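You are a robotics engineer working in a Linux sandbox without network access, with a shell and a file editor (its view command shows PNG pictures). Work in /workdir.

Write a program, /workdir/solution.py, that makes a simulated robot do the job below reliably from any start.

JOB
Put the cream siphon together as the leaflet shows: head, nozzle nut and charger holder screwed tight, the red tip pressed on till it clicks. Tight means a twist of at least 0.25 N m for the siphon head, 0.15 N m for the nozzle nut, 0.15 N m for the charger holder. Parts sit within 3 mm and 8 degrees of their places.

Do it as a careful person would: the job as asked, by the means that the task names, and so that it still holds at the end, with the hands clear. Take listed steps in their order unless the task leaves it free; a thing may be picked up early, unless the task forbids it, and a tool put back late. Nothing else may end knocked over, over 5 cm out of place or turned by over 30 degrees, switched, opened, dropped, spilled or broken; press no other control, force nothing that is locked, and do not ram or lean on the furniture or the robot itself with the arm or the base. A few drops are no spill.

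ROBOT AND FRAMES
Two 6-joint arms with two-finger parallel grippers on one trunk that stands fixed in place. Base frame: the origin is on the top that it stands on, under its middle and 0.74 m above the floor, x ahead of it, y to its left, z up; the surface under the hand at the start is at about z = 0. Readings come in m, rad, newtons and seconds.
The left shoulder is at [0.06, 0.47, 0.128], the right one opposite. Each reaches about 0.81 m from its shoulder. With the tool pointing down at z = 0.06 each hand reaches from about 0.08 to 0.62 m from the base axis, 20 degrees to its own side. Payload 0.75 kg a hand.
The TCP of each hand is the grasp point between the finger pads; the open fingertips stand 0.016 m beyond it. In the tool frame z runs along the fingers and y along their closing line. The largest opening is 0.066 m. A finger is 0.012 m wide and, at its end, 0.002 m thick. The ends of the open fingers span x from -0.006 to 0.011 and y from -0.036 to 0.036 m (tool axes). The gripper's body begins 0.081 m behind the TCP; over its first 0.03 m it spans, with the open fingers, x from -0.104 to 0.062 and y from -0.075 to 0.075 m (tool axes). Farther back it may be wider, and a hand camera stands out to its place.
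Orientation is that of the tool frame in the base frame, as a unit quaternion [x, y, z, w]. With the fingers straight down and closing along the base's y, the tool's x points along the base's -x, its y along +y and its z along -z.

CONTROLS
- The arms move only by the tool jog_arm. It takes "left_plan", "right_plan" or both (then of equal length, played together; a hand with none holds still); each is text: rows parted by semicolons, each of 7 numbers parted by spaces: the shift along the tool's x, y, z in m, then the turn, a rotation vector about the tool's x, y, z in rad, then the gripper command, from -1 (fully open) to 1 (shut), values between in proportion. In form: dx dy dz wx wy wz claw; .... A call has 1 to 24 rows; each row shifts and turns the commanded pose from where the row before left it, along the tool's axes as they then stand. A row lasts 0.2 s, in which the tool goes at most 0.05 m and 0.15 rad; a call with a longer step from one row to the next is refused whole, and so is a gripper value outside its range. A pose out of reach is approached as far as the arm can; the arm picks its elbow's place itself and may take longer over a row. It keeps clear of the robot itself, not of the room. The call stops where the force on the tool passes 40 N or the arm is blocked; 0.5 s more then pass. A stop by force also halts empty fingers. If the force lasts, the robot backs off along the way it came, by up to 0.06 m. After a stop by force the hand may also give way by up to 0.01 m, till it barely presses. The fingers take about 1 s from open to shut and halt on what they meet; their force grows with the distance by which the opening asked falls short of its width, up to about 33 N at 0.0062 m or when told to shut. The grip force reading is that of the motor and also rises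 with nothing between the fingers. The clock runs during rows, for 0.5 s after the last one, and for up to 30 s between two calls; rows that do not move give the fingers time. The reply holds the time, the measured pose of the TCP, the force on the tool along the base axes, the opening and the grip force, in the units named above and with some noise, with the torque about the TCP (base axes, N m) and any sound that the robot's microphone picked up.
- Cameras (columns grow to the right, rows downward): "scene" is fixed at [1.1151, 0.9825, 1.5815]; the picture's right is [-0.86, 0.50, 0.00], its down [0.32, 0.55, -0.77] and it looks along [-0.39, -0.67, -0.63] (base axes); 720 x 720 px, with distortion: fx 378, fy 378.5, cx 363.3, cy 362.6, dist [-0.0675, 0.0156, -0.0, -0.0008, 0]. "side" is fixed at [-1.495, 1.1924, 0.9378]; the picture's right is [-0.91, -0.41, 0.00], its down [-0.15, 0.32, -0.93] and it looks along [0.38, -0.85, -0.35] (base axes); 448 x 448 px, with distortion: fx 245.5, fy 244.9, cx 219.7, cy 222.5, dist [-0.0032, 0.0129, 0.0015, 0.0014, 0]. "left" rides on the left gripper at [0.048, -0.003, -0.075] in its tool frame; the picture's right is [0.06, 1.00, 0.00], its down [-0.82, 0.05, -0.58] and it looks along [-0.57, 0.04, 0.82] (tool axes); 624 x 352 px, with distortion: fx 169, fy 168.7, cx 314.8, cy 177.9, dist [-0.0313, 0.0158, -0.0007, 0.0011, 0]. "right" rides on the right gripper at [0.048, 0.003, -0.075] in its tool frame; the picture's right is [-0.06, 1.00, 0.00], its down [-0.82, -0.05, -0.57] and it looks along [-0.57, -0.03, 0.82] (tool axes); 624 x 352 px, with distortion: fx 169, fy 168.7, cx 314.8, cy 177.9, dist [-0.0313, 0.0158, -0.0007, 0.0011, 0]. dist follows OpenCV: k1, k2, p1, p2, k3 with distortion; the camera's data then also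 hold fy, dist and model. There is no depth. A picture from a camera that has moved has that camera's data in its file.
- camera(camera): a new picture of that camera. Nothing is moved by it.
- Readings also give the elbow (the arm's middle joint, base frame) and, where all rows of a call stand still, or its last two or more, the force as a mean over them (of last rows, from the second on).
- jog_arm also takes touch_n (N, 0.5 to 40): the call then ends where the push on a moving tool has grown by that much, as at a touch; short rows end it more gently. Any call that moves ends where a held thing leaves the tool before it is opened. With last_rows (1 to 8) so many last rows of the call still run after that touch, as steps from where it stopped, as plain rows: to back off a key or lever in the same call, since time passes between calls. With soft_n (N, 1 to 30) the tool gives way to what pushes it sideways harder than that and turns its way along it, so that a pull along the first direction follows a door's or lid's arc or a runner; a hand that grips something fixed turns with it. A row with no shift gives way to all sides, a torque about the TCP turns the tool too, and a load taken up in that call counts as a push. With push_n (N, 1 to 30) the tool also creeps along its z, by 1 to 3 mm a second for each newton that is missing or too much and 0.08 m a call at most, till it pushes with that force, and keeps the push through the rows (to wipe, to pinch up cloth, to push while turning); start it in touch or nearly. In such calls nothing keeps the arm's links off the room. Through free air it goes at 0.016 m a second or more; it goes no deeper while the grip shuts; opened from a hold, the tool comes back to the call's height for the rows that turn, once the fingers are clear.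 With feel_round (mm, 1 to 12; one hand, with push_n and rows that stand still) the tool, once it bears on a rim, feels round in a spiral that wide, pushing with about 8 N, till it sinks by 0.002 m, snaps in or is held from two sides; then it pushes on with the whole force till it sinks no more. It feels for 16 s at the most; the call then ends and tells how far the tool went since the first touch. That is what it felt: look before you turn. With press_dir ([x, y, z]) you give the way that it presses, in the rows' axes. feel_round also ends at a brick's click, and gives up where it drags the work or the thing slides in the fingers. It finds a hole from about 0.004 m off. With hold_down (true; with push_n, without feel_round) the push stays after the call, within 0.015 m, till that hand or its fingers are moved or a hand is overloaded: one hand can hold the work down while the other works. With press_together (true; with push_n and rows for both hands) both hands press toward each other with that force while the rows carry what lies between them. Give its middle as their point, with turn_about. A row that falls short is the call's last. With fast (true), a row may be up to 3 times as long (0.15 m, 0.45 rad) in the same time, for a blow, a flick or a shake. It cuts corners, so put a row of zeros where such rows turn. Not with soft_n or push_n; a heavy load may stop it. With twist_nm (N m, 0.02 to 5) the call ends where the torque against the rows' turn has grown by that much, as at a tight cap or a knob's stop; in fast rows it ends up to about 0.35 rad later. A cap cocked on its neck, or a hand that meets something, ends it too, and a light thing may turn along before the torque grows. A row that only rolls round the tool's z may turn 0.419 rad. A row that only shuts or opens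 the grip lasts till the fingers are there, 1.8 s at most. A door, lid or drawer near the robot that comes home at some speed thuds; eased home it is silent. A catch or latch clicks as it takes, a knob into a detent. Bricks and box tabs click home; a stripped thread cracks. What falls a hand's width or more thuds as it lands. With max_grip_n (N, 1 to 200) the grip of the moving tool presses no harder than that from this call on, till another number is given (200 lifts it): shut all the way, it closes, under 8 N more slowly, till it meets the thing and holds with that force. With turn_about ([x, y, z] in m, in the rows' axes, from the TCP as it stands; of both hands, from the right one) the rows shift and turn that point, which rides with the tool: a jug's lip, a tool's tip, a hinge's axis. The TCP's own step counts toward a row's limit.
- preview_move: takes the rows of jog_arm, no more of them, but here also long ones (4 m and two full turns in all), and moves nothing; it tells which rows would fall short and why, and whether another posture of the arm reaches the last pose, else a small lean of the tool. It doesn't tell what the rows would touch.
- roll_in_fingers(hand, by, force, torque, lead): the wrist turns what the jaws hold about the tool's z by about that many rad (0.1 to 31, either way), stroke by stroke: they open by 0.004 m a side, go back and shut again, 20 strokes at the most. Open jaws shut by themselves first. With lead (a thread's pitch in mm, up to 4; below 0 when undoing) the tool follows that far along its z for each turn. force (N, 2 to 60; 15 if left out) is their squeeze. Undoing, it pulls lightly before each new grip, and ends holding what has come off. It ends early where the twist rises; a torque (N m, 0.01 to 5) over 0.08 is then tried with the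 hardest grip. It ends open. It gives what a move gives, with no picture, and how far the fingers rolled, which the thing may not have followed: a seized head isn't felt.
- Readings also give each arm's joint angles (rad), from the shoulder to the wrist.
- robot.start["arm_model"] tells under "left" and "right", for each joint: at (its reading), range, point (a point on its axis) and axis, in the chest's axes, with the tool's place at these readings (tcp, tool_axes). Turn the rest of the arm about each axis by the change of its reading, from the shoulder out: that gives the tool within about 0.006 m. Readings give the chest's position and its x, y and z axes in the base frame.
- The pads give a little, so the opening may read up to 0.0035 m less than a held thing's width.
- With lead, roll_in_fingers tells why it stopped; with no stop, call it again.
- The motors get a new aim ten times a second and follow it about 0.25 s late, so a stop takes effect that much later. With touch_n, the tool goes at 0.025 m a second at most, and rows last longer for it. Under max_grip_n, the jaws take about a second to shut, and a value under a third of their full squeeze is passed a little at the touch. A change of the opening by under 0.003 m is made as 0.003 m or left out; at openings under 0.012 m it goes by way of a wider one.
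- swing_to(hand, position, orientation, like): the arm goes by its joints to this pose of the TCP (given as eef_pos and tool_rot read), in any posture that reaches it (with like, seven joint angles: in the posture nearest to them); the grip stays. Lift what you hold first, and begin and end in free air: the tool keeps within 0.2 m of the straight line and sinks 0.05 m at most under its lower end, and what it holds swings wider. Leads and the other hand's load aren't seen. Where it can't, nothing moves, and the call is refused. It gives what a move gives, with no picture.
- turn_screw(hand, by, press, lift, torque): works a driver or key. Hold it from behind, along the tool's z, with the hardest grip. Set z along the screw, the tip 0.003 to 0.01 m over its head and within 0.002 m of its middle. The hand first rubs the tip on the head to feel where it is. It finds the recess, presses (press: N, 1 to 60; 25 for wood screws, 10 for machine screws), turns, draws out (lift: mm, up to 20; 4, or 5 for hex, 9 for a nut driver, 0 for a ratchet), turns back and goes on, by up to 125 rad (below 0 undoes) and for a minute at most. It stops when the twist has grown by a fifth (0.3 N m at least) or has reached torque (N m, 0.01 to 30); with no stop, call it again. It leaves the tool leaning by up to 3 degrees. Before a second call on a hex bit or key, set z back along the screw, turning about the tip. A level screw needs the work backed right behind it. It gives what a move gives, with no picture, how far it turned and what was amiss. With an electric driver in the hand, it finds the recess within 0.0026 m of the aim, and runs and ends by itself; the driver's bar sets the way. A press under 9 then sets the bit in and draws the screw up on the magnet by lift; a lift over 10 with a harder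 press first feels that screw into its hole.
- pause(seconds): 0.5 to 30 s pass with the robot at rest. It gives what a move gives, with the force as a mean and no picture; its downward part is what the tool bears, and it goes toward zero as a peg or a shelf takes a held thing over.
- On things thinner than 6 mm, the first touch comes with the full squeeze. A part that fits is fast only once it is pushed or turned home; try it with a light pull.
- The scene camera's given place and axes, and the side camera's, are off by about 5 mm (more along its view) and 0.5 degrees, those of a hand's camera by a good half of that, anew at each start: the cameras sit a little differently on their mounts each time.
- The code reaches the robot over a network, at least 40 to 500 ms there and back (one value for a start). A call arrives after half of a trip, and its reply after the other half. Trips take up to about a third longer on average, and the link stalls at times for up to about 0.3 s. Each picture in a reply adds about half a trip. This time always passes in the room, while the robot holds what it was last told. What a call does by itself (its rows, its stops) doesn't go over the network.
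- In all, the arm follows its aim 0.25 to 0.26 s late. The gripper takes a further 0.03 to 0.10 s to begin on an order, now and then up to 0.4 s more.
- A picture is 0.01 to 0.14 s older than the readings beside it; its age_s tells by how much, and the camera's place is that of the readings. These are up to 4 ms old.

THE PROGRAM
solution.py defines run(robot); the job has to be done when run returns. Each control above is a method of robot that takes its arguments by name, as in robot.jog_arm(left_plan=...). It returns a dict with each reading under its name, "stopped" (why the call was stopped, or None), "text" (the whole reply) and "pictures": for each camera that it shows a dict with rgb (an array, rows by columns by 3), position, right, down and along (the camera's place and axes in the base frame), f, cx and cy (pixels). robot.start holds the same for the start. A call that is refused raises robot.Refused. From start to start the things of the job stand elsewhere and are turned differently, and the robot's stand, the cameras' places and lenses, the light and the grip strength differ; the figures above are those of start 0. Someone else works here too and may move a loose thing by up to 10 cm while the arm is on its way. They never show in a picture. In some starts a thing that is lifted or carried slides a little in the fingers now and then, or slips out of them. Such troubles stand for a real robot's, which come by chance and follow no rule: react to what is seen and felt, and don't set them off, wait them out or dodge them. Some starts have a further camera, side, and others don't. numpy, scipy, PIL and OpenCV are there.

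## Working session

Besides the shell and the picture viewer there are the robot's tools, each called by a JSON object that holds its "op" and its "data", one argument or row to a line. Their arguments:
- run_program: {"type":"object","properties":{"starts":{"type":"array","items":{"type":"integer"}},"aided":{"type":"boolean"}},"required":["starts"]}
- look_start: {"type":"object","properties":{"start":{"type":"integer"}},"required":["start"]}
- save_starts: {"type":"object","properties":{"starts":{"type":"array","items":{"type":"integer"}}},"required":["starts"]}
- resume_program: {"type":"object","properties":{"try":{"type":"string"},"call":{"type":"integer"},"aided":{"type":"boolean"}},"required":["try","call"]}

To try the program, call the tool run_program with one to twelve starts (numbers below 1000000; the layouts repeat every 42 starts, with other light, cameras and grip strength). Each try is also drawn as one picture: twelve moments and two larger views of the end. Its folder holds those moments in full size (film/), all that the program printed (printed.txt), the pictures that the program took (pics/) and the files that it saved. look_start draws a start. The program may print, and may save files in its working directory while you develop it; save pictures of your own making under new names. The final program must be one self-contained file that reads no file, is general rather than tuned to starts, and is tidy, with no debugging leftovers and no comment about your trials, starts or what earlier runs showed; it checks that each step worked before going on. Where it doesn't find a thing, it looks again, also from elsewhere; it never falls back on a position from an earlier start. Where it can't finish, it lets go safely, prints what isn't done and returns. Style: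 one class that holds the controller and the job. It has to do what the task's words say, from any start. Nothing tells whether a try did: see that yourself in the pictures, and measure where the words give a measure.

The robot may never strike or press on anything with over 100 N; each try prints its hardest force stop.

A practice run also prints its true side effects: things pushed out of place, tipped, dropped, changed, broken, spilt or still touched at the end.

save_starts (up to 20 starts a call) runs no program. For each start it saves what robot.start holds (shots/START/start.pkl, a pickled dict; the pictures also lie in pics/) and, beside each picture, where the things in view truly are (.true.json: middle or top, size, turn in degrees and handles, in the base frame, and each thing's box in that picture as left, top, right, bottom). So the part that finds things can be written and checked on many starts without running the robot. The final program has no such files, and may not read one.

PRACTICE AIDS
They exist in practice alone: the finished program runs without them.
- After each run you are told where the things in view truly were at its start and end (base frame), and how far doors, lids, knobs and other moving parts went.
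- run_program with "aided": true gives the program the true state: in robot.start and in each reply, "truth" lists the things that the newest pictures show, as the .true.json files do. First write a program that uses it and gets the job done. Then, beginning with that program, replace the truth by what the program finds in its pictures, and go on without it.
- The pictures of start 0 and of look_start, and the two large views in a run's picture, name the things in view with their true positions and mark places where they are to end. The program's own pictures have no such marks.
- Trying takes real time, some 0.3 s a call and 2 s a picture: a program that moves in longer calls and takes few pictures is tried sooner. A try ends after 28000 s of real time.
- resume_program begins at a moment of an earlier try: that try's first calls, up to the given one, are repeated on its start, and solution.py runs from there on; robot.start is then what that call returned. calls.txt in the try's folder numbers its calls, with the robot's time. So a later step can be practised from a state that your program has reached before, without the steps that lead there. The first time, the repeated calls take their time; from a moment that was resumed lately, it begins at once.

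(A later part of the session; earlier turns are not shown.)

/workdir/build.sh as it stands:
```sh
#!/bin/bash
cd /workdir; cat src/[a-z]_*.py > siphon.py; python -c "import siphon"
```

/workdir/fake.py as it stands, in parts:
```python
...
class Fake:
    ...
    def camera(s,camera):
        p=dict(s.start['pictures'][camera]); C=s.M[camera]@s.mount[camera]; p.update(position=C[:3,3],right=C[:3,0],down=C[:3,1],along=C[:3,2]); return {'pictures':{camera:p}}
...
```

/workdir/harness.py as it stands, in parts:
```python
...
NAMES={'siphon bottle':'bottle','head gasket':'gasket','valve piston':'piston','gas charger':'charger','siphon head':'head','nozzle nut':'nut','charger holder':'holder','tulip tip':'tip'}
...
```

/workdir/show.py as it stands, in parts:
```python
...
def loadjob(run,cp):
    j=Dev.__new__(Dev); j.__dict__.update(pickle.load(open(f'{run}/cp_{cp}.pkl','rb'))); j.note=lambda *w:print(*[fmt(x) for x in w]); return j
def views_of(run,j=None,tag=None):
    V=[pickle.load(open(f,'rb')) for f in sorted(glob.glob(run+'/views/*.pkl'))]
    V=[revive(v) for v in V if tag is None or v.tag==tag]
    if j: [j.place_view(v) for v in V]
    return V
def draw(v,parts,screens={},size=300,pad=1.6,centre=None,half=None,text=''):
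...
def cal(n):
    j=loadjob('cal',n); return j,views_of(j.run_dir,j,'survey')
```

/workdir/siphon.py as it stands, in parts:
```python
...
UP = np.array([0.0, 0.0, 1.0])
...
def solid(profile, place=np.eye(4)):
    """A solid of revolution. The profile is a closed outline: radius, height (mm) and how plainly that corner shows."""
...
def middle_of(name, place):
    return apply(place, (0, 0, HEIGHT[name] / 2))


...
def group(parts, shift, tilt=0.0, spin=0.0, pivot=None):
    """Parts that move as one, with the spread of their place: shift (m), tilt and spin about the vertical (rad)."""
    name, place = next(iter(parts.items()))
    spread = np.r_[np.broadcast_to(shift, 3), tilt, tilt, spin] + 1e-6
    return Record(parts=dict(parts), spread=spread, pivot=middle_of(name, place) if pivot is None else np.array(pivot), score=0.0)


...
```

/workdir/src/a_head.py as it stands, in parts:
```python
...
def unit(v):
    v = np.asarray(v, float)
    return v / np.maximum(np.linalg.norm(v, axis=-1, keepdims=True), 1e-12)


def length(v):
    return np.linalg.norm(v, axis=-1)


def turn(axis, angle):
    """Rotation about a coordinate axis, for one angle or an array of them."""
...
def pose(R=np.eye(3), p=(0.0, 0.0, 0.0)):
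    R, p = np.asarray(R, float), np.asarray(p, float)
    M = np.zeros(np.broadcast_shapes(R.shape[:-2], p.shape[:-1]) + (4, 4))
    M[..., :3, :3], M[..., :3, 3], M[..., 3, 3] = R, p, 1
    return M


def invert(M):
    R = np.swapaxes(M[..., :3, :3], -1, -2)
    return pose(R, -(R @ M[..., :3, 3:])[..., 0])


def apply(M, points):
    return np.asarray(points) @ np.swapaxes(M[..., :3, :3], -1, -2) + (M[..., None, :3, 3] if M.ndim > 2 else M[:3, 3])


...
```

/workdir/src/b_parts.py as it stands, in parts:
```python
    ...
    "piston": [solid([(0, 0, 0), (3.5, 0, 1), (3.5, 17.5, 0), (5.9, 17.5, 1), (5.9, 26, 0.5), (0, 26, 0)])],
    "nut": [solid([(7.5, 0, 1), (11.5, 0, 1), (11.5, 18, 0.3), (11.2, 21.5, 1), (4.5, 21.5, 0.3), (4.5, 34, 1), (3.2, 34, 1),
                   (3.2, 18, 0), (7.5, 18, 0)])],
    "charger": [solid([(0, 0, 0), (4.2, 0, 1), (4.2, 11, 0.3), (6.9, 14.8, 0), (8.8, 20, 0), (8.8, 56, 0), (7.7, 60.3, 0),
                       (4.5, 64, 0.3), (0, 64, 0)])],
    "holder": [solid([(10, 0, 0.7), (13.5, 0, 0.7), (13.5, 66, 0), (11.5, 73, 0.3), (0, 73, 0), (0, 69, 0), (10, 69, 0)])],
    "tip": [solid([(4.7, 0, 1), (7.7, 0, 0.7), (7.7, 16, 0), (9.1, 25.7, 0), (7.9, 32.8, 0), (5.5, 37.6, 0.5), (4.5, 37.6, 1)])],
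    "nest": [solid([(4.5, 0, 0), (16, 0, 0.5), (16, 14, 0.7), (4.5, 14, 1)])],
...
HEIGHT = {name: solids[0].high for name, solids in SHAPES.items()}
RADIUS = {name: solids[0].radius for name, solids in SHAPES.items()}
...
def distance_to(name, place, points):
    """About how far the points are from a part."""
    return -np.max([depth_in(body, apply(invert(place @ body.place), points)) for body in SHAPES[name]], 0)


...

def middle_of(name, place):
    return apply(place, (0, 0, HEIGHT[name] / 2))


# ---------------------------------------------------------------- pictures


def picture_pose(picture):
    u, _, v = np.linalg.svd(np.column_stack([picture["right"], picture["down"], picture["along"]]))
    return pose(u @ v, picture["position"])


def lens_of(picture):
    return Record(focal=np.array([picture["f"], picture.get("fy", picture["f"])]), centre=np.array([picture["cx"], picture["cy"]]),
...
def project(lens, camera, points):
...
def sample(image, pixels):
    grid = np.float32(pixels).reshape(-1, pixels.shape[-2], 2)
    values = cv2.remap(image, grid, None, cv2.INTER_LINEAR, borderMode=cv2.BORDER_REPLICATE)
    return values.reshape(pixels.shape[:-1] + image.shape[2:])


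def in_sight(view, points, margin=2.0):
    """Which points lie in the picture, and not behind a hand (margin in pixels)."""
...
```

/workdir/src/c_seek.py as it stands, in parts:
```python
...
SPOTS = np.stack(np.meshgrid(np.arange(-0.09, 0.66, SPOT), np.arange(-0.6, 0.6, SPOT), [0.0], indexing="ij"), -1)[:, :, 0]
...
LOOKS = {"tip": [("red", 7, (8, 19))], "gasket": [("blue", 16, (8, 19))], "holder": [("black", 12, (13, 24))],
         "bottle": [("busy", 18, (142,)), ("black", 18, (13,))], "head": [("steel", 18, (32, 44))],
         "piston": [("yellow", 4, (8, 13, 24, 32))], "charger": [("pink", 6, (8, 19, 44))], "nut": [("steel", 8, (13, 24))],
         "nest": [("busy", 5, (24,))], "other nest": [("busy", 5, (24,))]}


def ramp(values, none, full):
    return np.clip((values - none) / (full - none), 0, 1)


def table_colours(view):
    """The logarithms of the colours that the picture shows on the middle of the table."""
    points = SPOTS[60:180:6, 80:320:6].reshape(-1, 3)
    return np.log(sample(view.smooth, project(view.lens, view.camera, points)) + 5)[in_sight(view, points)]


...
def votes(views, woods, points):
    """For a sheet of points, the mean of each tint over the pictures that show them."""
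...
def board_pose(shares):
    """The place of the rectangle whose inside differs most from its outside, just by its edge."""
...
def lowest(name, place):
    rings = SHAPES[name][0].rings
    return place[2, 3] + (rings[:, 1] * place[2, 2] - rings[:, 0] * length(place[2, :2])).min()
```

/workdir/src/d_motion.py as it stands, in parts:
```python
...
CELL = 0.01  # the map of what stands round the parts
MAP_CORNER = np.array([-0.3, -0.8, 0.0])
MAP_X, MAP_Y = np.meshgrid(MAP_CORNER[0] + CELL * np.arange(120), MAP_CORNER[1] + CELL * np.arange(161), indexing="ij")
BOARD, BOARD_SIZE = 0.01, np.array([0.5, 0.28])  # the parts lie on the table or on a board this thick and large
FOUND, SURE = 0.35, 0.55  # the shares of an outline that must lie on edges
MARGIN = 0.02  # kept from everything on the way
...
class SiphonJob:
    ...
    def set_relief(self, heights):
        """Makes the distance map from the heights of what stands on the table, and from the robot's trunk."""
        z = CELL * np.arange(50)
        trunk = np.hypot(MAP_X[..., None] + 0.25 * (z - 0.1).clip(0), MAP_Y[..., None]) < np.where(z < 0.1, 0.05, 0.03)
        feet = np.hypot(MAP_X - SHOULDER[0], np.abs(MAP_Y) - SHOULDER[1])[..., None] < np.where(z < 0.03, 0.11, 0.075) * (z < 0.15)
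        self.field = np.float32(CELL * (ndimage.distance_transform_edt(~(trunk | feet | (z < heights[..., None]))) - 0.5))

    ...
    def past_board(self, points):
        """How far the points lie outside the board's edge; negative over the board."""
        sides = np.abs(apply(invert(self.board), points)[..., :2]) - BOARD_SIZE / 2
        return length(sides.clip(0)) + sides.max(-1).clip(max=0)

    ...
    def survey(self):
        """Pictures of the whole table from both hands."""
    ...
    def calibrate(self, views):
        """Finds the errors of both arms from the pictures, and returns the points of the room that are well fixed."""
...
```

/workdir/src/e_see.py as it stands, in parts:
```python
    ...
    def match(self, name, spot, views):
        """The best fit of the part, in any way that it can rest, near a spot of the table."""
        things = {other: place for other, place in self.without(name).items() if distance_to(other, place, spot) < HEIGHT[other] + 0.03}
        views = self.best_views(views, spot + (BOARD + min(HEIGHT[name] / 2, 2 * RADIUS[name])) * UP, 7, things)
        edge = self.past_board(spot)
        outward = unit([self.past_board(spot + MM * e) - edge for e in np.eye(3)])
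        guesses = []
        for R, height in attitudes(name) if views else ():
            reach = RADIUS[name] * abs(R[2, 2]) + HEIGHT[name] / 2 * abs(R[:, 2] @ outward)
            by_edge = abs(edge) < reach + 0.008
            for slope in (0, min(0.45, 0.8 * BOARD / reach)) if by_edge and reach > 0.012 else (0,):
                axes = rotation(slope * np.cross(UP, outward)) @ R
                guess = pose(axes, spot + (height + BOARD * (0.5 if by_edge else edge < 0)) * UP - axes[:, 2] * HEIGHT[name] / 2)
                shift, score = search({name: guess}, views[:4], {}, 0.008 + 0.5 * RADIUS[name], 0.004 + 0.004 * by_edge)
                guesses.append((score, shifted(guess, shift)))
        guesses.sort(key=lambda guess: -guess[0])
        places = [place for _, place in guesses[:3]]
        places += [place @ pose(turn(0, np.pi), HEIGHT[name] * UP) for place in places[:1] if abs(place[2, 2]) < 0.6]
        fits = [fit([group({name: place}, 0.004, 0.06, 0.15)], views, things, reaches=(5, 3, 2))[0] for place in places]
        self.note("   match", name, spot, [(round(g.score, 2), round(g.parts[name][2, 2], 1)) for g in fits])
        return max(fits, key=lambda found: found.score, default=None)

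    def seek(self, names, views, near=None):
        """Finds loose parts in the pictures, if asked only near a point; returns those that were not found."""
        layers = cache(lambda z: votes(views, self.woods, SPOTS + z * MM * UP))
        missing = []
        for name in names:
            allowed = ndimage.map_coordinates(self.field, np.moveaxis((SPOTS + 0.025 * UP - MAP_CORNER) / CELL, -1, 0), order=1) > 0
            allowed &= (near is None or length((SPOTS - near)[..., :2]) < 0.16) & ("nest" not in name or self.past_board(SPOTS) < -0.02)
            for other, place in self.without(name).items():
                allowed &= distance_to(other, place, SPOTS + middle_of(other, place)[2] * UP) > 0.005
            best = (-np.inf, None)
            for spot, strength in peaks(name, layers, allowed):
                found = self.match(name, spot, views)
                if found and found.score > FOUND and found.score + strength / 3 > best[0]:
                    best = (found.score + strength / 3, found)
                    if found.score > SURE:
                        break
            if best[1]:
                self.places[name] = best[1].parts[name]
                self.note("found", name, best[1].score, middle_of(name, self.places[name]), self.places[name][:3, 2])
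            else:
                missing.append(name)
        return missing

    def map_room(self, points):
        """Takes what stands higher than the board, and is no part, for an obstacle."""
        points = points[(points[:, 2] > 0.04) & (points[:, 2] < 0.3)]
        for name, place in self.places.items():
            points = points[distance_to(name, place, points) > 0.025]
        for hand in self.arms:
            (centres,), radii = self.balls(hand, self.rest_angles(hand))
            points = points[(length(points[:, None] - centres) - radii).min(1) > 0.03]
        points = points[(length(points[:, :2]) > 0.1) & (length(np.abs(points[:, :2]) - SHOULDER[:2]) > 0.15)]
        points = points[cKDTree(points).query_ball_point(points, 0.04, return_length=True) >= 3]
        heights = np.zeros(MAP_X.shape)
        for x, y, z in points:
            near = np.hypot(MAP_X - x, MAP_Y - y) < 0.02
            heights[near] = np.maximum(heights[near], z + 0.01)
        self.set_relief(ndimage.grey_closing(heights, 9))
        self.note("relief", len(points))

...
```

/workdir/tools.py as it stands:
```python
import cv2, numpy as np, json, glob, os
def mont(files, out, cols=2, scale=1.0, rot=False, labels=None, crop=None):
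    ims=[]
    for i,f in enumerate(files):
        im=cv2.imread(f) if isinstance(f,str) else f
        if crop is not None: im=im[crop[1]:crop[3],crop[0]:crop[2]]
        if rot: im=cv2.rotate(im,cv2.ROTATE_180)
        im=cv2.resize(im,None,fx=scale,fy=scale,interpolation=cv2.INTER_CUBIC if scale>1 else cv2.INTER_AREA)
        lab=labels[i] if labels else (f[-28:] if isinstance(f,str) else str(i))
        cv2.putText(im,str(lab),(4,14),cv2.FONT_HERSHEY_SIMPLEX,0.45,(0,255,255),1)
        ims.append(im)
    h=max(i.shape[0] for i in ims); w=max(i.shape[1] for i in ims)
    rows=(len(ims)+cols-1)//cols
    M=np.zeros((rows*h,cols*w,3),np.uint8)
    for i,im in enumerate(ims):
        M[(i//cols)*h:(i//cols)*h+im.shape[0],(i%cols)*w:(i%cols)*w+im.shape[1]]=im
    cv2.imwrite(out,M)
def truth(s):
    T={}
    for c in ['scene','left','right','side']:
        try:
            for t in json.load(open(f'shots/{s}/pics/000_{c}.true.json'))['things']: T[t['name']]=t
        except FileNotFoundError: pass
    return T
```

View /workdir/v/a.png

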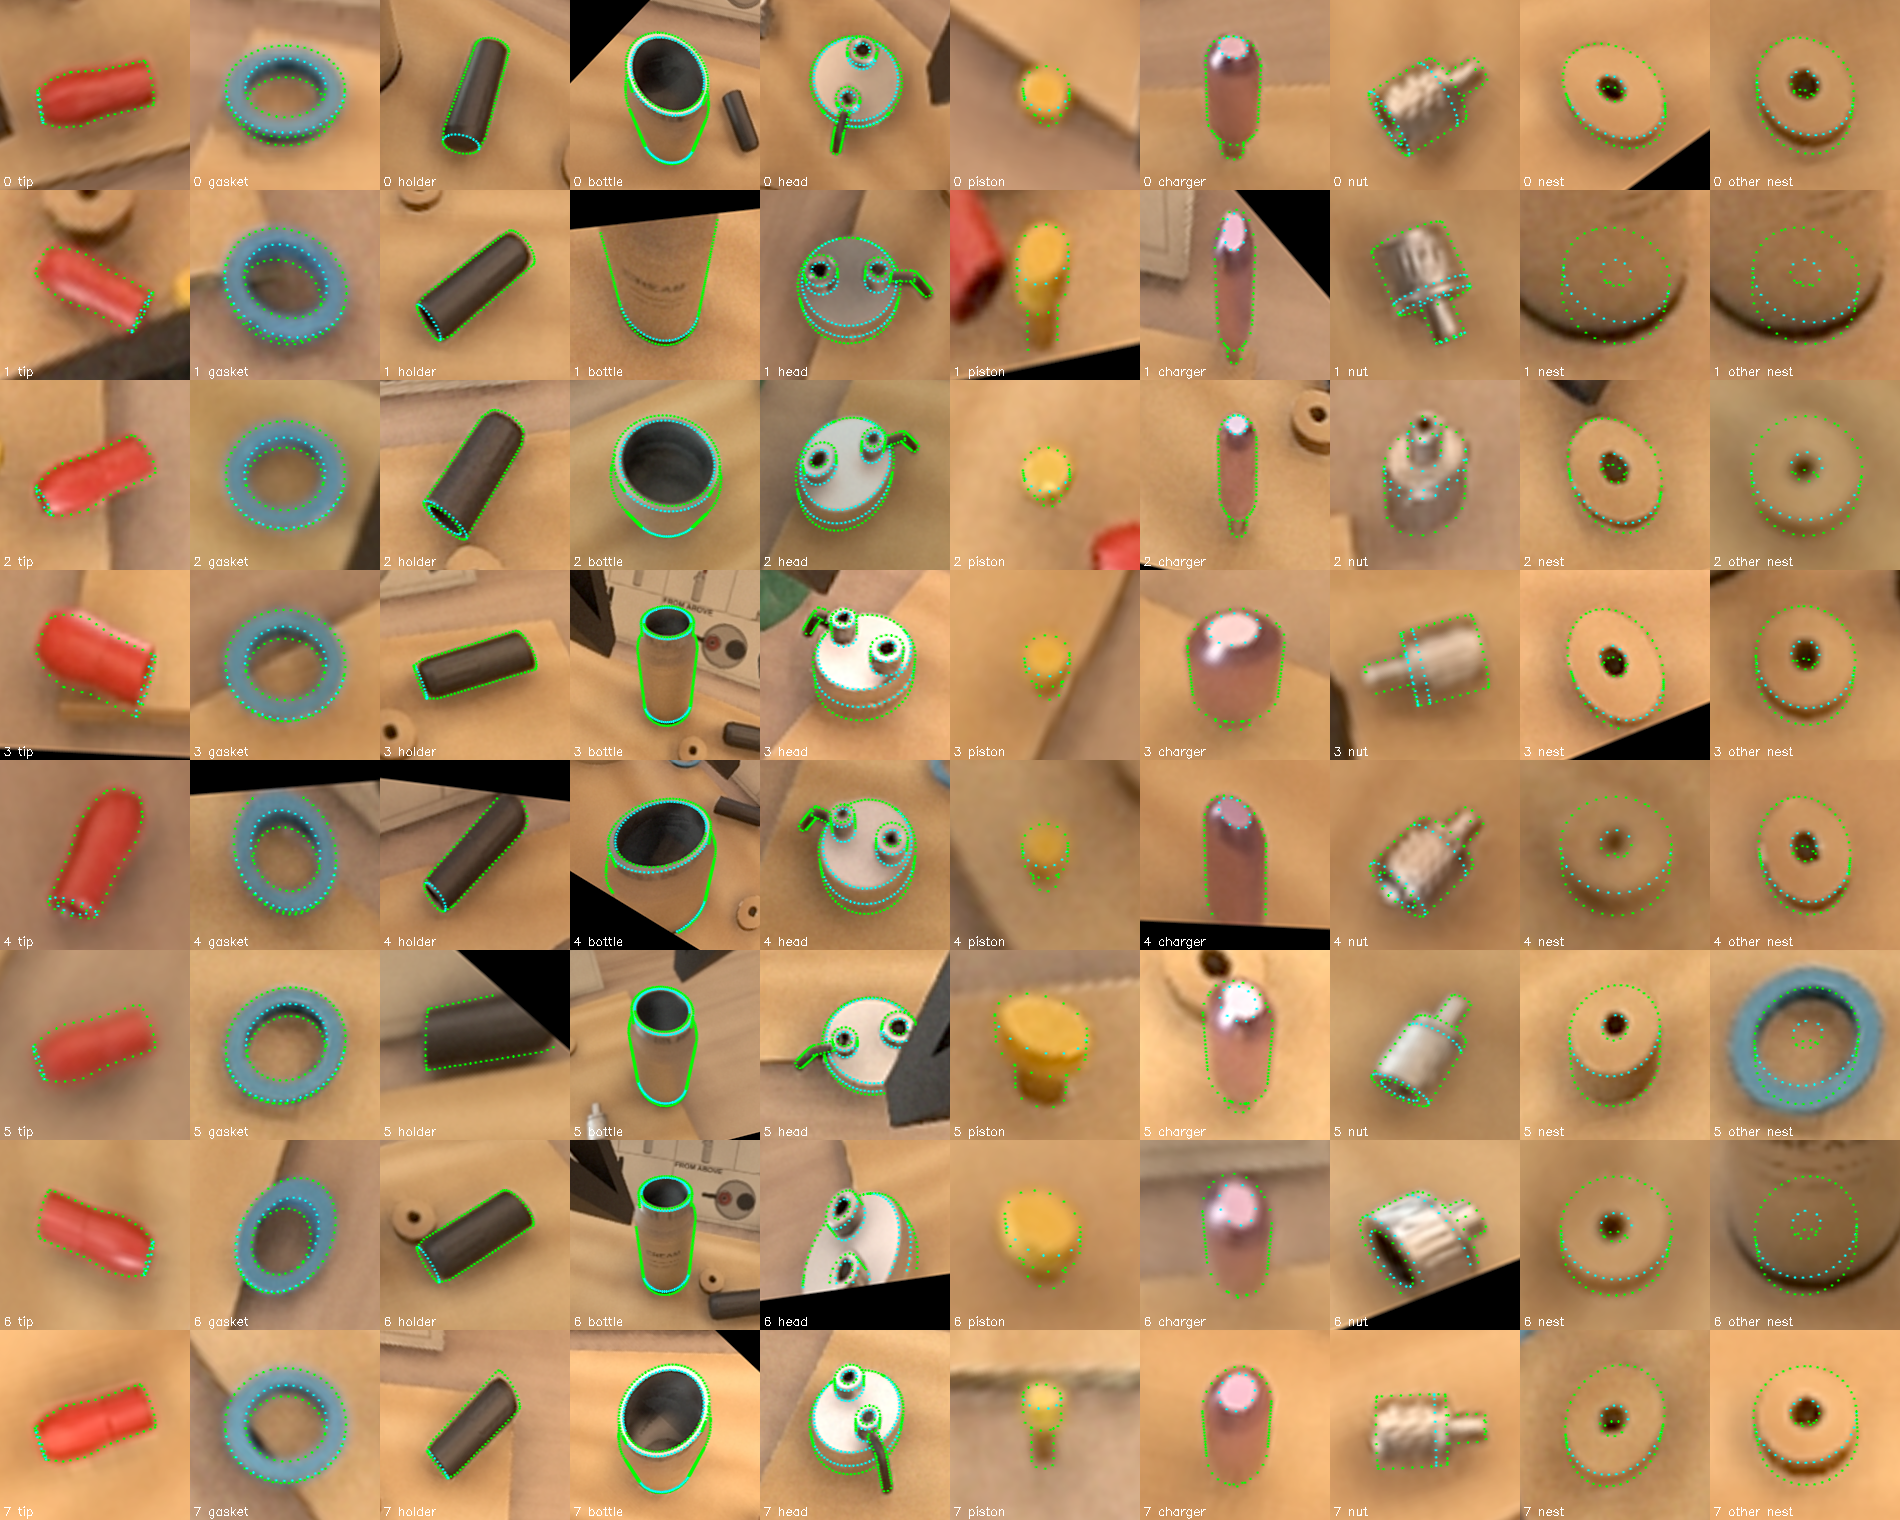

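```bash
cd /workdir; cat > t19.py <<'E'
from show import *
ims=[]
for n in range(4):
    run='runs/007_start%d'%n; j=loadjob(run,'recal')
    for name in ('holder','nut'):
      for v in views_of(run,j,name):
        if name in j.places and (name=='holder' or n in (1,3)):
            g,=fit([group({name:j.places[name]},0.001)],[v],slack=0,reaches=(3,2))
            c=middle_of(name,g.parts[name]); h=0.05 if name=='holder' else 0.025
            if name=='holder': v.rgb=np.uint8(255*(v.rgb/255.)**0.6)
            ims.append(draw(v,g.parts,size=400,centre=c,half=h))
mont(ims,'v/a.png',cols=5)
E
python t19.py
```

```text
(no output)
```

View /workdir/v/a.png

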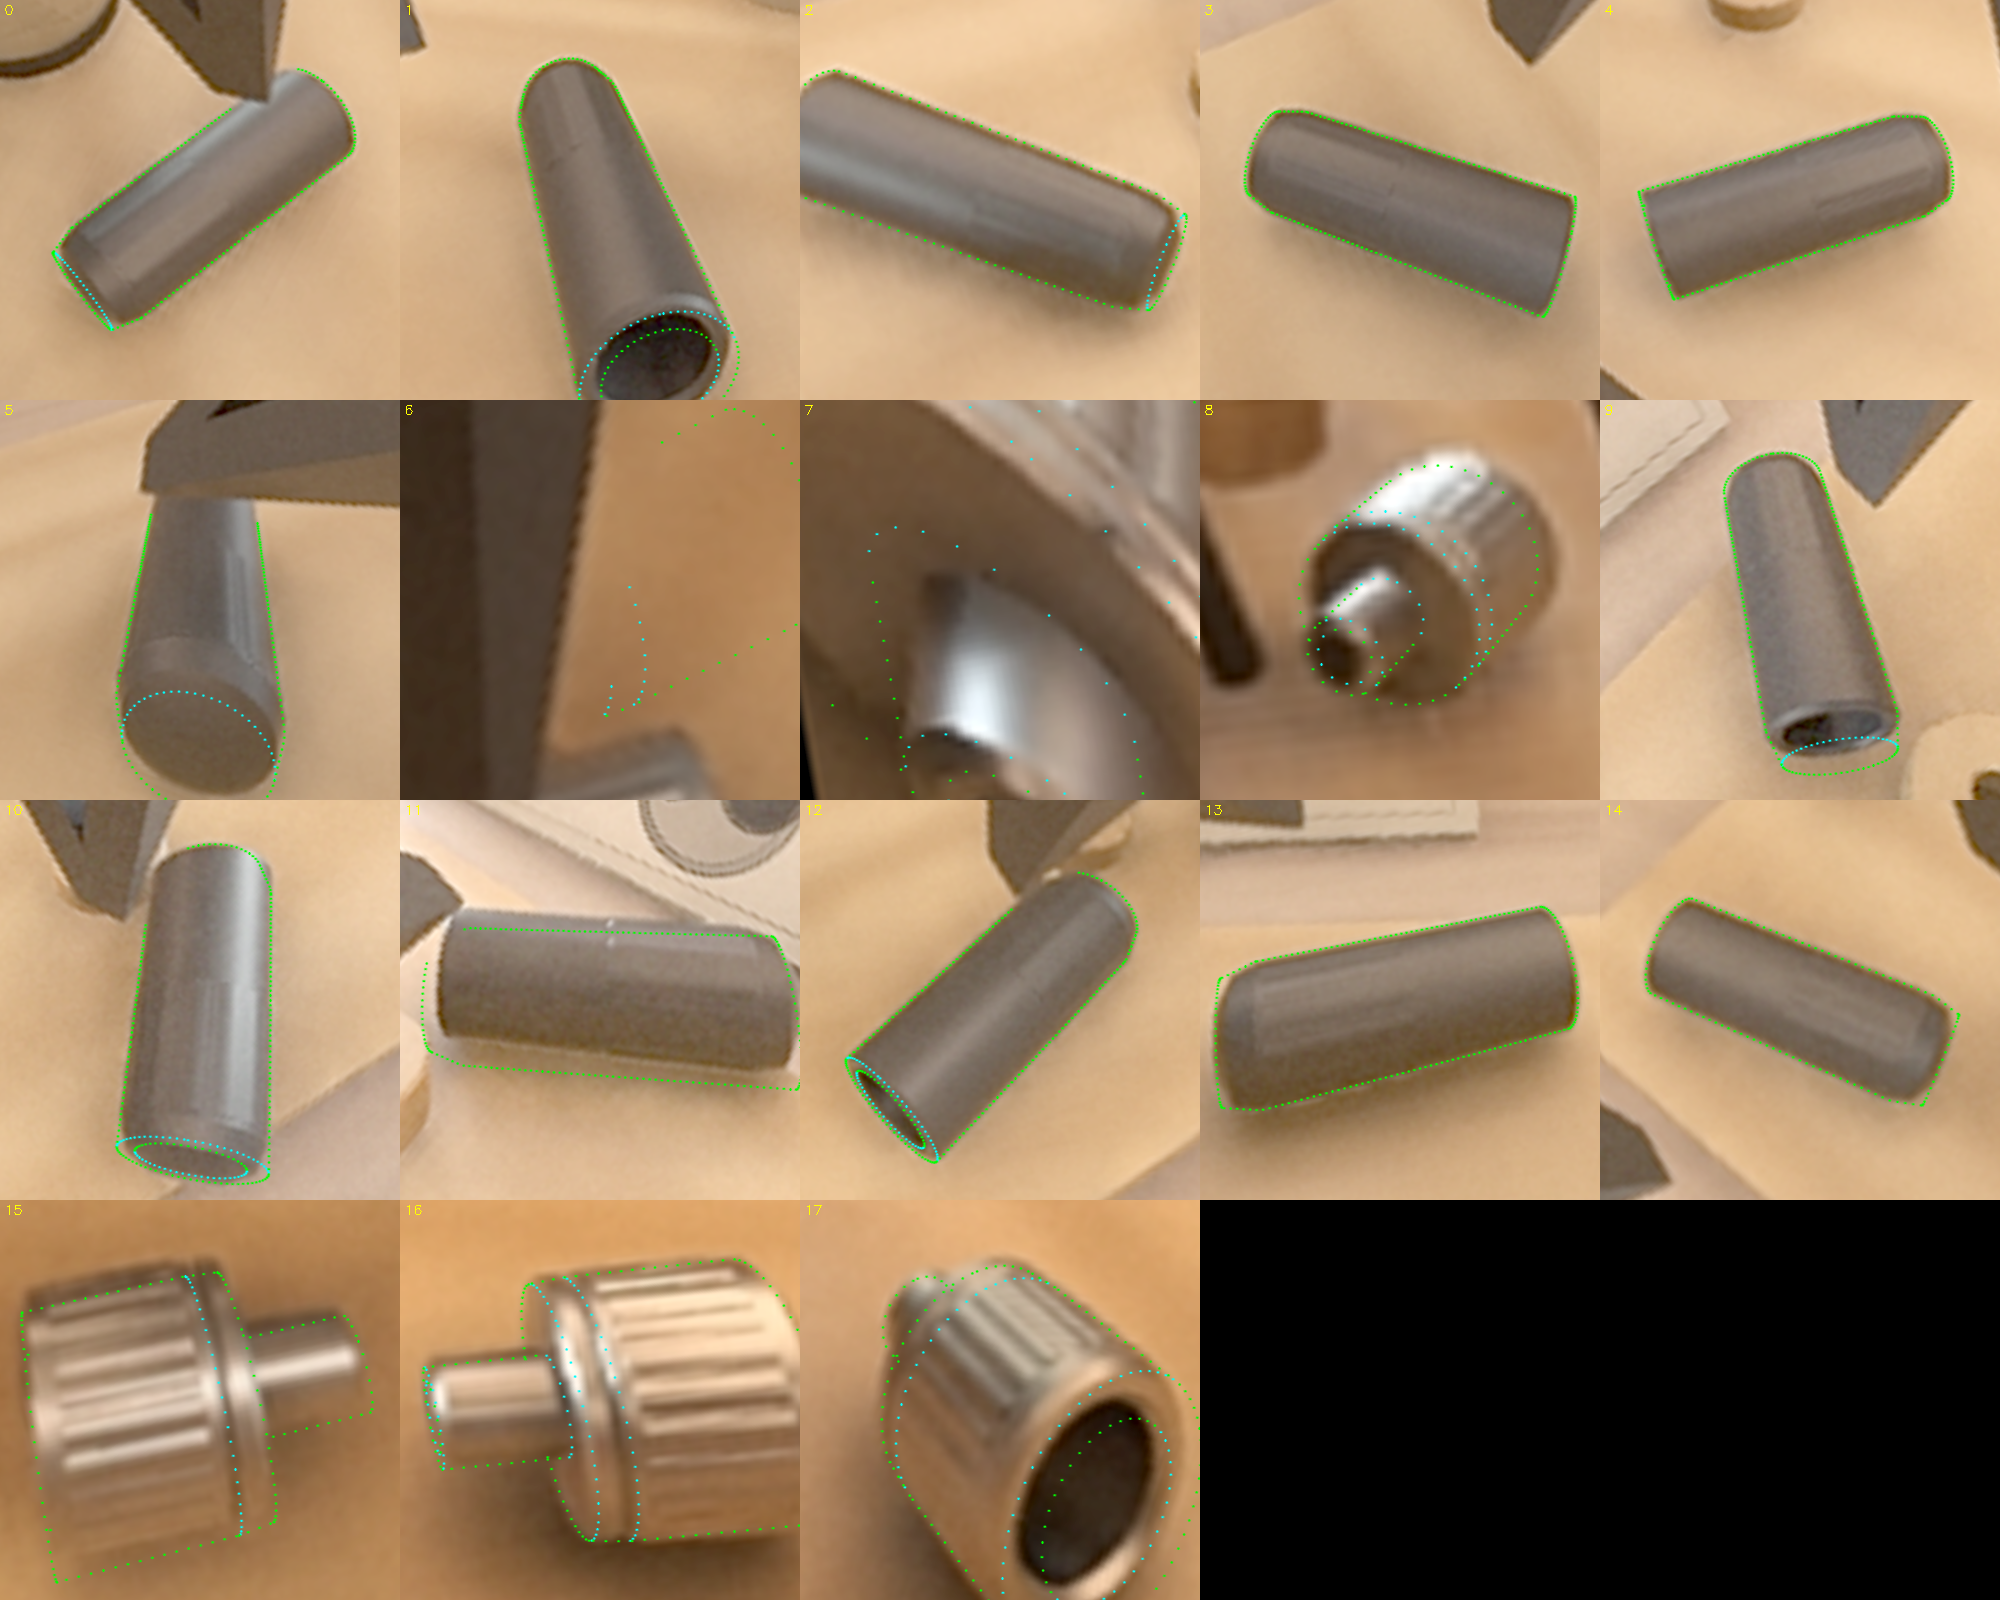

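```bash
cd /workdir; cat > t20.py <<'E'
from show import *
import sys
name=sys.argv[1]; D=[]
for n in range(4):
    run='runs/007_start%d'%n; j=loadjob('cal','f%d'%n); U=[v for v in views_of(run,j,name)]; j.note=lambda *w:0
    P=j.places[name]; t=U[-1].truth[[a for a,b in NAMES.items() if b==name][0]]
    g=j.match(name,np.array(t['centre'])*(1,1,0),U)
    if length(middle_of(name,P)-t['centre'])<0.015: g=Record(parts={name:P})
    for _ in range(2): g,=fit([group(g.parts,0.003,0.05,0.1)],U,slack=0.0015)
    print(n,g.score); D.append((g.parts[name],U))
if name=='holder':
    x=np.array([13.5,73,66,10.5,10,0.5]); prof=lambda x:[(x[4],0,1),(x[0]-x[5],0,0.3),(x[0],x[5],0),(x[0],x[2],0),(x[3],x[1],0.2),(0,x[1],0),(0,69,0),(x[4],69,0)]
else:
    x=np.array([11.5,7.5,0.8,17.5,21,11.2,4.5,34,3.2]); prof=lambda x:[(x[1],0,1),(x[0]-x[2],0,0.3),(x[0],x[2],0),(x[0],x[3],0.4),(x[5],x[4],0.7),(x[6],x[4],0.3),(x[6],x[7],0.7),(x[8],x[7],1),(x[8],18,0),(x[1],18,0)]
def score(x):
    SHAPES[name]=[solid(prof(x))]; s=0
    for P,U in D:
        g,=fit([group({name:P},0.003,0.05,0.1)],U,slack=0.001,reaches=(4,2)); s+=g.score
    return s/len(D)
best=score(x); print(best)
for st in (0.6,0.6,0.3,0.3,0.15):
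    for i in range(len(x)):
        for d in (st,-st):
            y=x.copy(); y[i]+=d
            if y.min()<=0: continue
            s=score(y)
            if s>best+0.001: best,x=s,y; break
    print(name,best,x)
SHAPES[name]=[solid(prof(x))]; ims=[]
for P,U in D:
    g,=fit([group({name:P},0.003,0.05,0.1)],U,slack=0.001,reaches=(4,2))
    for v in U: h,=fit([group(g.parts,0.001)],[v],slack=0,reaches=(4,2)); ims.append(draw(v,h.parts,size=260,text='%.2f'%h.score))
mont(ims,'v/%s.png'%name,cols=6)
E
(python t20.py holder & python t20.py nut; wait); python -c "
import cv2,numpy as np; cv2.imwrite('v/a.png',np.vstack([cv2.imread('v/holder.png'),cv2.imread('v/nut.png')]))"
```

```text
0 0.77015542132533
1 0.6943892458628064
2 0.779797824805698
3 0.8050788510562872
0.7456302413920688
holder 0.7777000579539478 [13.5 72.4 66.6 11.1 10.   1.1]
holder 0.7893789432272973 [13.5 71.8 66.  11.1 10.6  1.7]
holder 0.8223358254084001 [13.2 71.5 66.  10.8 10.9  1.7]
holder 0.8618212260930781 [13.2 71.2 66.  10.8 11.2  2. ]
holder 0.8629558513998253 [13.2  71.2  66.   10.95 11.2   2.  ]
0 0.6345387448442109
1 0.514606266654828
2 0.5857264885350247
3 0.6052676651538955
0.5961879510910888
nut 0.6233125746697882 [11.5  7.5  0.8 17.5 21.6 10.6  4.5 33.4  3.2]
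nut 0.627394212038509 [11.5  7.5  0.8 17.5 21.6 10.6  4.5 32.8  3.2]
nut 0.6417081347283129 [11.5  7.5  0.8 17.5 21.3 10.6  4.8 32.5  3.5]
nut 0.6417081347283129 [11.5  7.5  0.8 17.5 21.3 10.6  4.8 32.5  3.5]
nut 0.6428301449037517 [11.5   7.5   0.8  17.5  21.3  10.6   4.8  32.5   3.35]
```

View /workdir/v/a.png

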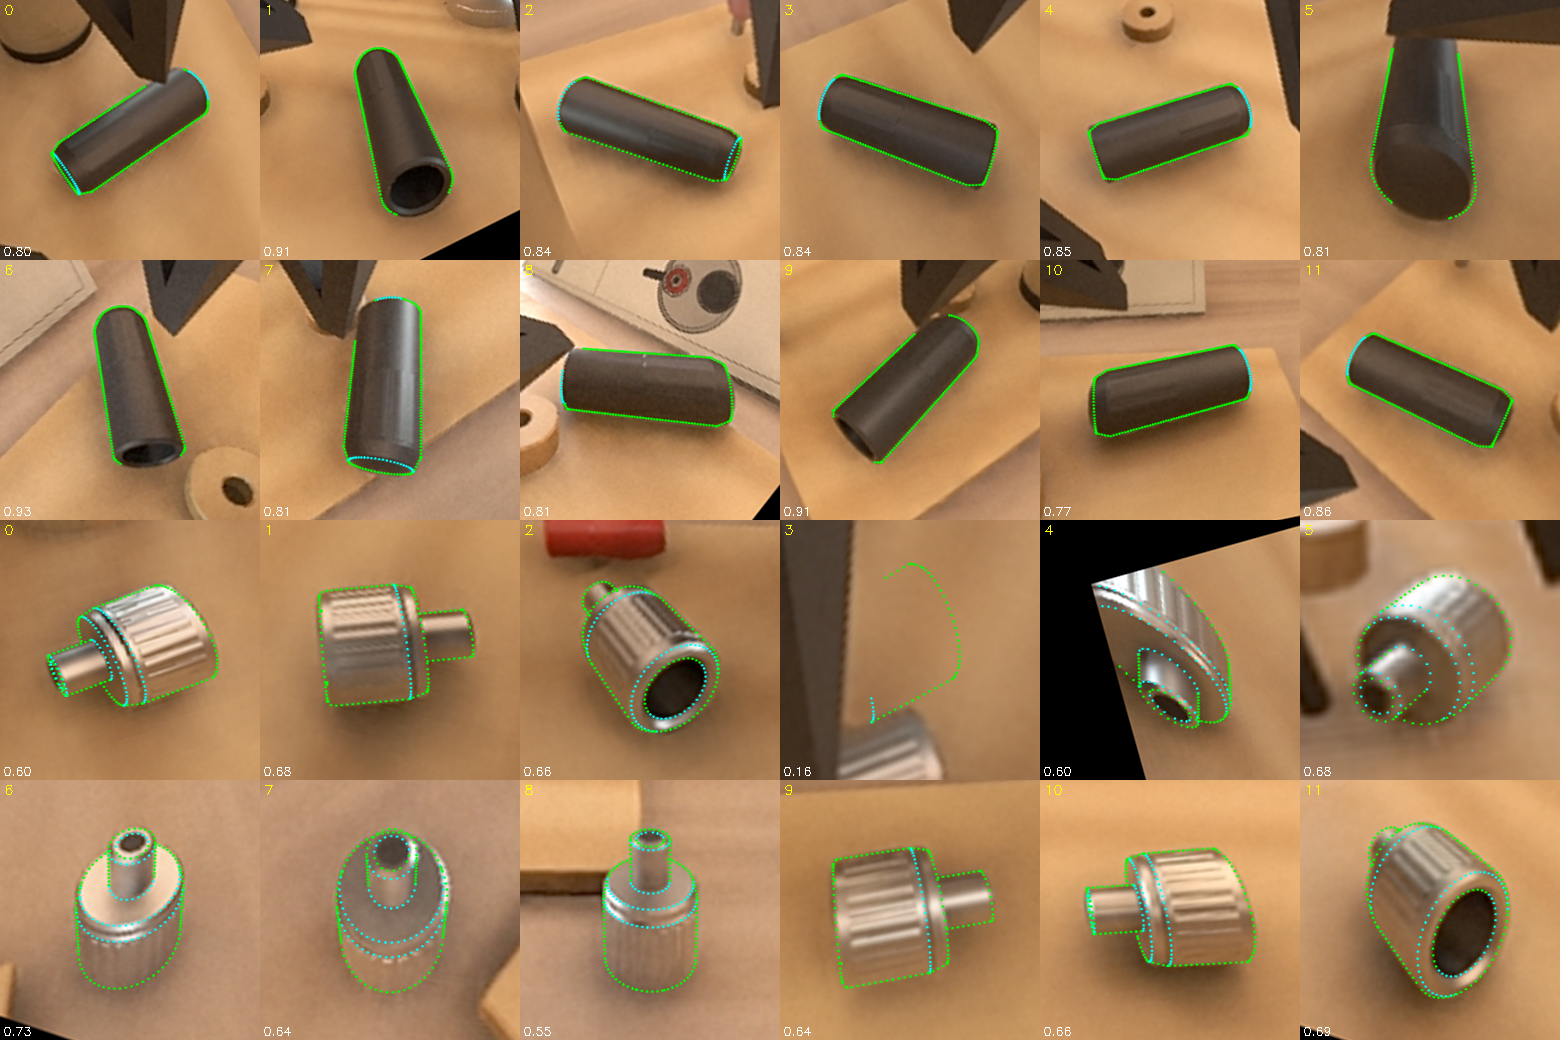

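```bash
cd /workdir; python - <<'E'
s=open('src/b_parts.py').read()
a=s.index('    "nut": [solid'); b=s.index('    "charger": [solid')
s=s[:a]+'''    "nut": [solid([(7.5, 0, 1), (10.7, 0, 0.3), (11.5, 0.8, 0), (11.5, 17.5, 0.4), (10.8, 21.4, 0.7), (4.7, 21.4, 0.3), (4.7, 33, 0.7),
                   (3.3, 33, 1), (3.3, 18, 0), (7.5, 18, 0)])],
'''+s[b:]
a=s.index('    "holder": [solid'); b=s.index('    "tip": [solid')
s=s[:a]+'''    "holder": [solid([(10, 0, 0.6), (12.6, 0, 0.15), (13.3, 0.7, 0), (13.3, 65.5, 0), (10.5, 72, 0.1), (0, 72, 0), (0, 69, 0), (10, 69, 0)])],
'''+s[b:]
s=s.replace('''def middle_of(name, place):
    return apply(place, (0, 0, HEIGHT[name] / 2))
''','''def middle_of(name, place):
    return apply(place, (0, 0, HEIGHT[name] / 2))


def within(name, place, points, margin):
    """Which points lie in the cylinder round a part, made larger by the margin."""
    local = apply(invert(place), points)
    return (length(local[..., :2]) < RADIUS[name] + margin) & (np.abs(local[..., 2] - HEIGHT[name] / 2) < HEIGHT[name] / 2 + margin)


def end_over_end(name, place):
    return place @ pose(turn(0, np.pi), HEIGHT[name] * UP)
''')
open('src/b_parts.py','w').write(s)
s=open('src/c_seek.py').read()
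s+='''def bore_shows(place, views):
    """How plainly the pictures show a dark bore in the holder's first end; negative where they show that end shut."""
    evidence = 0.0
    disc = apply(place, [(0, 0, 0)] + [(0.005 * np.cos(a), 0.005 * np.sin(a), 0) for a in range(6)])
    wall = apply(place, np.outer(np.linspace(0.015, 0.06, 7), UP))
    for view in views:
        toward = view.camera[:3, 3] - disc[0]
        facing = -unit(toward) @ place[:3, 2]
        side = wall + RADIUS["holder"] * unit(toward - place[:3, 2] * (toward @ place[:3, 2]))
        if facing > 0.3 and in_sight(view, np.vstack([disc, side])).all():
            end, flank = (np.median(sample(view.smooth, project(view.lens, view.camera, points))) + 3 for points in (disc, side))
            evidence += (ramp(end / flank, 0.85, 0.5) * 2 - 1) * ramp(facing / length(toward), 1.0, 5.0)
    return evidence


'''
open('src/c_seek.py','w').write(s)
s=open('src/e_see.py').read()
s=s.replace('''        places += [place @ pose(turn(0, np.pi), HEIGHT[name] * UP) for place in places[:1] if abs(place[2, 2]) < 0.6]
''','''        places += [end_over_end(name, place) for place in places[:1] if abs(place[2, 2]) < 0.6]
        if name == "holder":
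            places = [max(place, end_over_end(name, place), key=lambda way: bore_shows(way, views)) for place in places]
''')
s=s.replace('''        return max(fits, key''','''        fits = [found for found in fits if not any(within(other, place, found.pivot, 0.002) for other, place in things.items())]
        return max(fits, key''')
s=s.replace('''            allowed &= (near is None or length((SPOTS - near)[..., :2]) < 0.16) & ("nest" not in name or self.past_board(SPOTS) < -0.02)
''','''            allowed &= near is None or length((SPOTS - near)[..., :2]) < 0.16
''')
s=s.replace('''allowed &= distance_to(other, place, SPOTS + middle_of(other, place)[2] * UP) > 0.005''','''allowed &= ~within(other, place, SPOTS + middle_of(other, place)[2] * UP, 0.003) | (place[2, 3] > 0.1)''')
s='''    def take_stock(self):
        """Calibrates the arms, and finds the board, the parts and what stands round them."""
        views = self.survey()
        self.read_room(views, self.calibrate(views))

    def read_room(self, views, points):
        self.woods = {hand: np.median(np.vstack([table_colours(view) for view in views if view.hand == hand]), 0) for hand in self.arms}
        tints = votes(views, self.woods, SPOTS + BOARD * UP)
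        self.board = board_pose(tints["board"])
        self.set_relief(np.zeros(MAP_X.shape))
        self.seek(LOOKS, views)
        for name, side in (("nest", 1), ("other nest", -1)):
            found = self.match(name, apply(self.board, side * NEST), views)
            self.places.update(found.parts if found else {})
        self.map_room(points, tints["green"] > 0.3)

'''+s
s=s.replace("def map_room(self, points):","def map_room(self, points, cloth):")
s=s.replace('''        heights = np.zeros(MAP_X.shape)
''','''        heights = np.zeros(MAP_X.shape)
        heights[tuple(np.round((SPOTS[cloth] - MAP_CORNER) / CELL).astype(int).T[:2])] = 0.06
''').replace("        self.set_relief(ndimage.grey_closing(heights, 9))","        self.heights = ndimage.grey_closing(heights, 9)\n        self.set_relief(self.heights)")
open('src/e_see.py','w').write(s)
s=open('src/c_seek.py').read()
s=s.replace(''',
         "nest": [("busy", 5, (24,))], "other nest": [("busy", 5, (24,))]}''','}')
open('src/c_seek.py','w').write(s)
s=open('src/d_motion.py').read()
s=s.replace("FOUND, SURE = 0.35, 0.55","NEST = np.array([0.1245, 0.067, 0.0])  # the board has a round nest about here and one opposite\nFOUND, SURE = 0.38, 0.52")
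open('src/d_motion.py','w').write(s)
E
./build.sh; cat > t18.py <<'E'
from show import *
import sys
ims=[]; maps=[]; np.set_printoptions(precision=2)
for n in sys.argv[2:]:
    j,V=cal(n); T=V[-1].truth; t=time.process_time(); L=[]; j.note=lambda *w:L.append(w); j.places={}
    j.read_room(V,j.points); s=''
    for name,P in j.places.items():
        M=[w for w in L if w[0]=='   match' and w[1]==name]; sc=sorted([max([a for a,b in w[3]]+[0]) for w in M])[::-1]
        if 'nest' in name: s+=' n%s'%((apply(invert(j.board),P[:3,3])*1000).astype(int)); continue
        tt=T[[a for a,b in NAMES.items() if b==name][0]]; c=middle_of(name,P)+(P[:3,0]*0.01+P[:3,2]*0.009 if name=='head' else 0)
        s+=' %s(%s)%dmm%+d'%(name[:3],','.join('%d'%(x*100) for x in sc[:2]),length(c-tt['centre'])*1000,np.degrees(np.arccos(P[2,2]))-tt['tilt'])
    P=j.places['holder']; print(n,'%.0fs'%(time.process_time()-t),s,'bore %.1f %.1f'%(bore_shows(P,V),bore_shows(end_over_end('holder',P),V)),'z',[int(1000*lowest(k,P)) for k,P in j.places.items()])
    im=cv2.resize(cv2.applyColorMap(np.uint8(j.heights.clip(0,0.3)*850),cv2.COLORMAP_JET),None,fx=3,fy=3,interpolation=0)
    px=lambda p:np.int32(((np.array(p)[...,:2]-MAP_CORNER[:2])/CELL*3+1.5)[...,::-1])
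    e=T['siphon leaflet']; c=apply(pose(turn(2,np.radians(e['yaw'])),e['centre']),np.array([(1,1,0),(1,-1,0),(-1,-1,0),(-1,1,0)])*e['size']/2); cv2.polylines(im,[px(c).copy()],True,(255,255,255))
    maps.append(im[::-1,::-1][:300].copy())
    del j.note; pickle.dump(j.__dict__,open('cal/cp_f%s.pkl'%n,'wb'))
mont(maps,sys.argv[1],cols=4)
E
(python t18.py v/a.png 0 1 2 3 4 5 6 7 & python t18.py v/b.png 8 9 10 11 12 13 14 15; wait)
```

```text
0 6s  tip(87)2mm+0 gas(80)1mm+0 hol(74)0mm+1 bot(77)1mm+0 hea(63)1mm+0 pis(71)1mm+1 cha(86)1mm+0 nut(68)2mm+1 n[127  73  11] n[-122  -61    6] bore 0.4 0.0 z [10, 10, 9, 10, 9, 0, 9, 10, 10, 5]
1 7s  tip(72)4mm+0 gas(76)4mm+0 hol(87)5mm+0 bot(75)5mm+0 hea(62)3mm+0 pis(76)4mm+0 cha(81)6mm+1 nut(63)5mm+1 n[126  74  14] n[-124  -59   11] bore 0.9 0.0 z [12, 0, 13, 13, 11, 11, 15, 12, 13, 10]
2 6s  tip(80)6mm-1 gas(79)8mm+0 hol(87)6mm+0 bot(73)8mm+0 hea(57)11mm+1 pis(70)7mm+2 cha(85)6mm+0 nut(65)4mm+1 n[128  78  12] n[-120  -58    9] bore 0.4 0.0 z [9, 11, 13, 11, 10, 10, 12, 1, 11, 9]
3 7s  tip(76)1mm-2 gas(85)1mm+1 hol(85)2mm+1 bot(70)2mm+0 hea(65)2mm+1 pis(72)1mm+1 cha(83)2mm+0 nut(62)2mm+0 n[129  70  11] n[-121  -63    5] bore 0.4 0.4 z [8, 9, 8, 9, 8, 10, 10, 10, 9, 5]
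4 6s  tip(77)1mm+0 gas(76)3mm+1 hol(76)3mm+0 bot(70)2mm+0 hea(54)2mm+1 pis(67)1mm+1 cha(83)2mm+0 nut(65)2mm+0 n[127  74  11] n[-121  -62    4] bore 0.9 -0.0 z [0, 7, 8, 9, 7, 9, 10, 9, 10, 4]
5 6s  tip(80)6mm+1 gas(86)5mm+1 hol(67)6mm+0 bot(57)5mm+0 hea(59)4mm+0 pis(74)5mm+0 cha(68)5mm+0 nut(56)6mm+1 n[126  72  11] n[-123  -59    6] bore 0.1 0.0 z [-1, 9, -3, 7, 9, 11, 7, 8, 10, 4]
6 6s  tip(80)6mm+0 gas(74)5mm+0 hol(82)6mm+0 bot(68)5mm+0 hea(61)4mm+0 pis(69)4mm+1 cha(69)7mm+0 nut(64)7mm+0 n[129  73  13] n[-121  -61    6] bore 0.1 -0.2 z [11, 1, 10, 10, 0, 10, 11, 12, 12, 6]
7 5s  tip(85)2mm+1 gas(83)2mm+1 hol(87)2mm+0 bot(79)2mm+0 hea(66)3mm+1 pis(78)3mm+0 cha(87)2mm+0 nut(69)1mm+0 n[127  74  12] n[-123  -60    9] bore 0.7 0.0 z [11, 10, 13, 11, 11, 0, 12, 11, 12, 8]
8 6s  tip(72)7mm+1 gas(81)9mm+0 hol(73)8mm+2 bot(67)8mm+0 hea(56)7mm+0 pis(70)7mm+1 cha(84)8mm+0 nut(56)7mm+2 n[126  73  11] n[-121  -64    7] bore 0.5 0.0 z [0, 9, 9, 10, 9, 0, 10, 8, 10, 7]
9 7s  tip(82)1mm+1 gas(77)0mm+1 hol(76)2mm+1 bot(74)1mm+0 hea(68)1mm+1 pis(76)1mm+0 cha(84,43)1mm+0 nut(62)2mm+1 n[128  72  12] n[-122  -62    8] bore 0.7 0.0 z [10, 0, 0, 10, 10, 10, 10, 1, 12, 7]
10 8s  tip(79)2mm+0 gas(78)2mm+1 hol(80)2mm+1 bot(59)1mm+0 hea(59)2mm+2 pis(65)1mm+0 cha(56)2mm+0 nut(54,53)7mm-80 n[128  74  11] n[-121  -61    6] bore 0.4 0.0 z [10, 9, 8, 9, 8, 10, 10, 6, 10, 6]
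11 6s  tip(75)3mm-2 gas(76)3mm+0 hol(77)4mm+1 bot(63)3mm+0 hea(55)4mm+1 pis(68)3mm+0 cha(77)3mm+0 nut(56)2mm+1 n[127  74  10] n[-122  -60    5] bore 0.2 0.0 z [7, 8, 6, 8, 7, 8, 9, 9, 9, 5]
12 6s  tip(83)0mm+1 gas(82)1mm+1 hol(78)1mm+0 bot(64)0mm+0 hea(56)0mm+0 pis(68)0mm+1 cha(78)0mm+0 nut(53)3mm+15 n[128  71  11] n[-122  -61    6] bore 0.0 0.0 z [9, 9, 9, 0, 0, 9, 9, 7, 10, 5]
13 6s  tip(77)2mm+0 gas(79)2mm+0 hol(81)2mm-1 bot(56)4mm+0 hea(56)3mm+0 pis(69)3mm+0 cha(69)2mm+0 nut(53)2mm+5 n[127  72  11] n[-122  -60    5] bore 0.0 0.3 z [6, 7, 7, 8, -1, 7, 0, 8, 10, 4]
14 6s  tip(68)5mm-1 gas(69)7mm+2 hol(75)11mm+3 bot(61)8mm+0 hea(56)7mm+0 pis(62)5mm+0 cha(76)8mm+0 nut(54)5mm+1 n[126  71   9] n[-123  -62    5] bore 0.3 0.0 z [0, 7, 6, 0, 8, 9, 8, 10, 8, 4]
15 6s  tip(80)2mm+0 gas(84)3mm+1 hol(78)3mm+1 bot(75,21)2mm+0 hea(66)3mm+1 pis(74)3mm+2 cha(83)2mm+0 nut(68)2mm+0 n[127  73  11] n[-122  -62    7] bore 0.4 0.0 z [10, 9, 10, 1, 9, 9, 10, 11, 10, 6]
```

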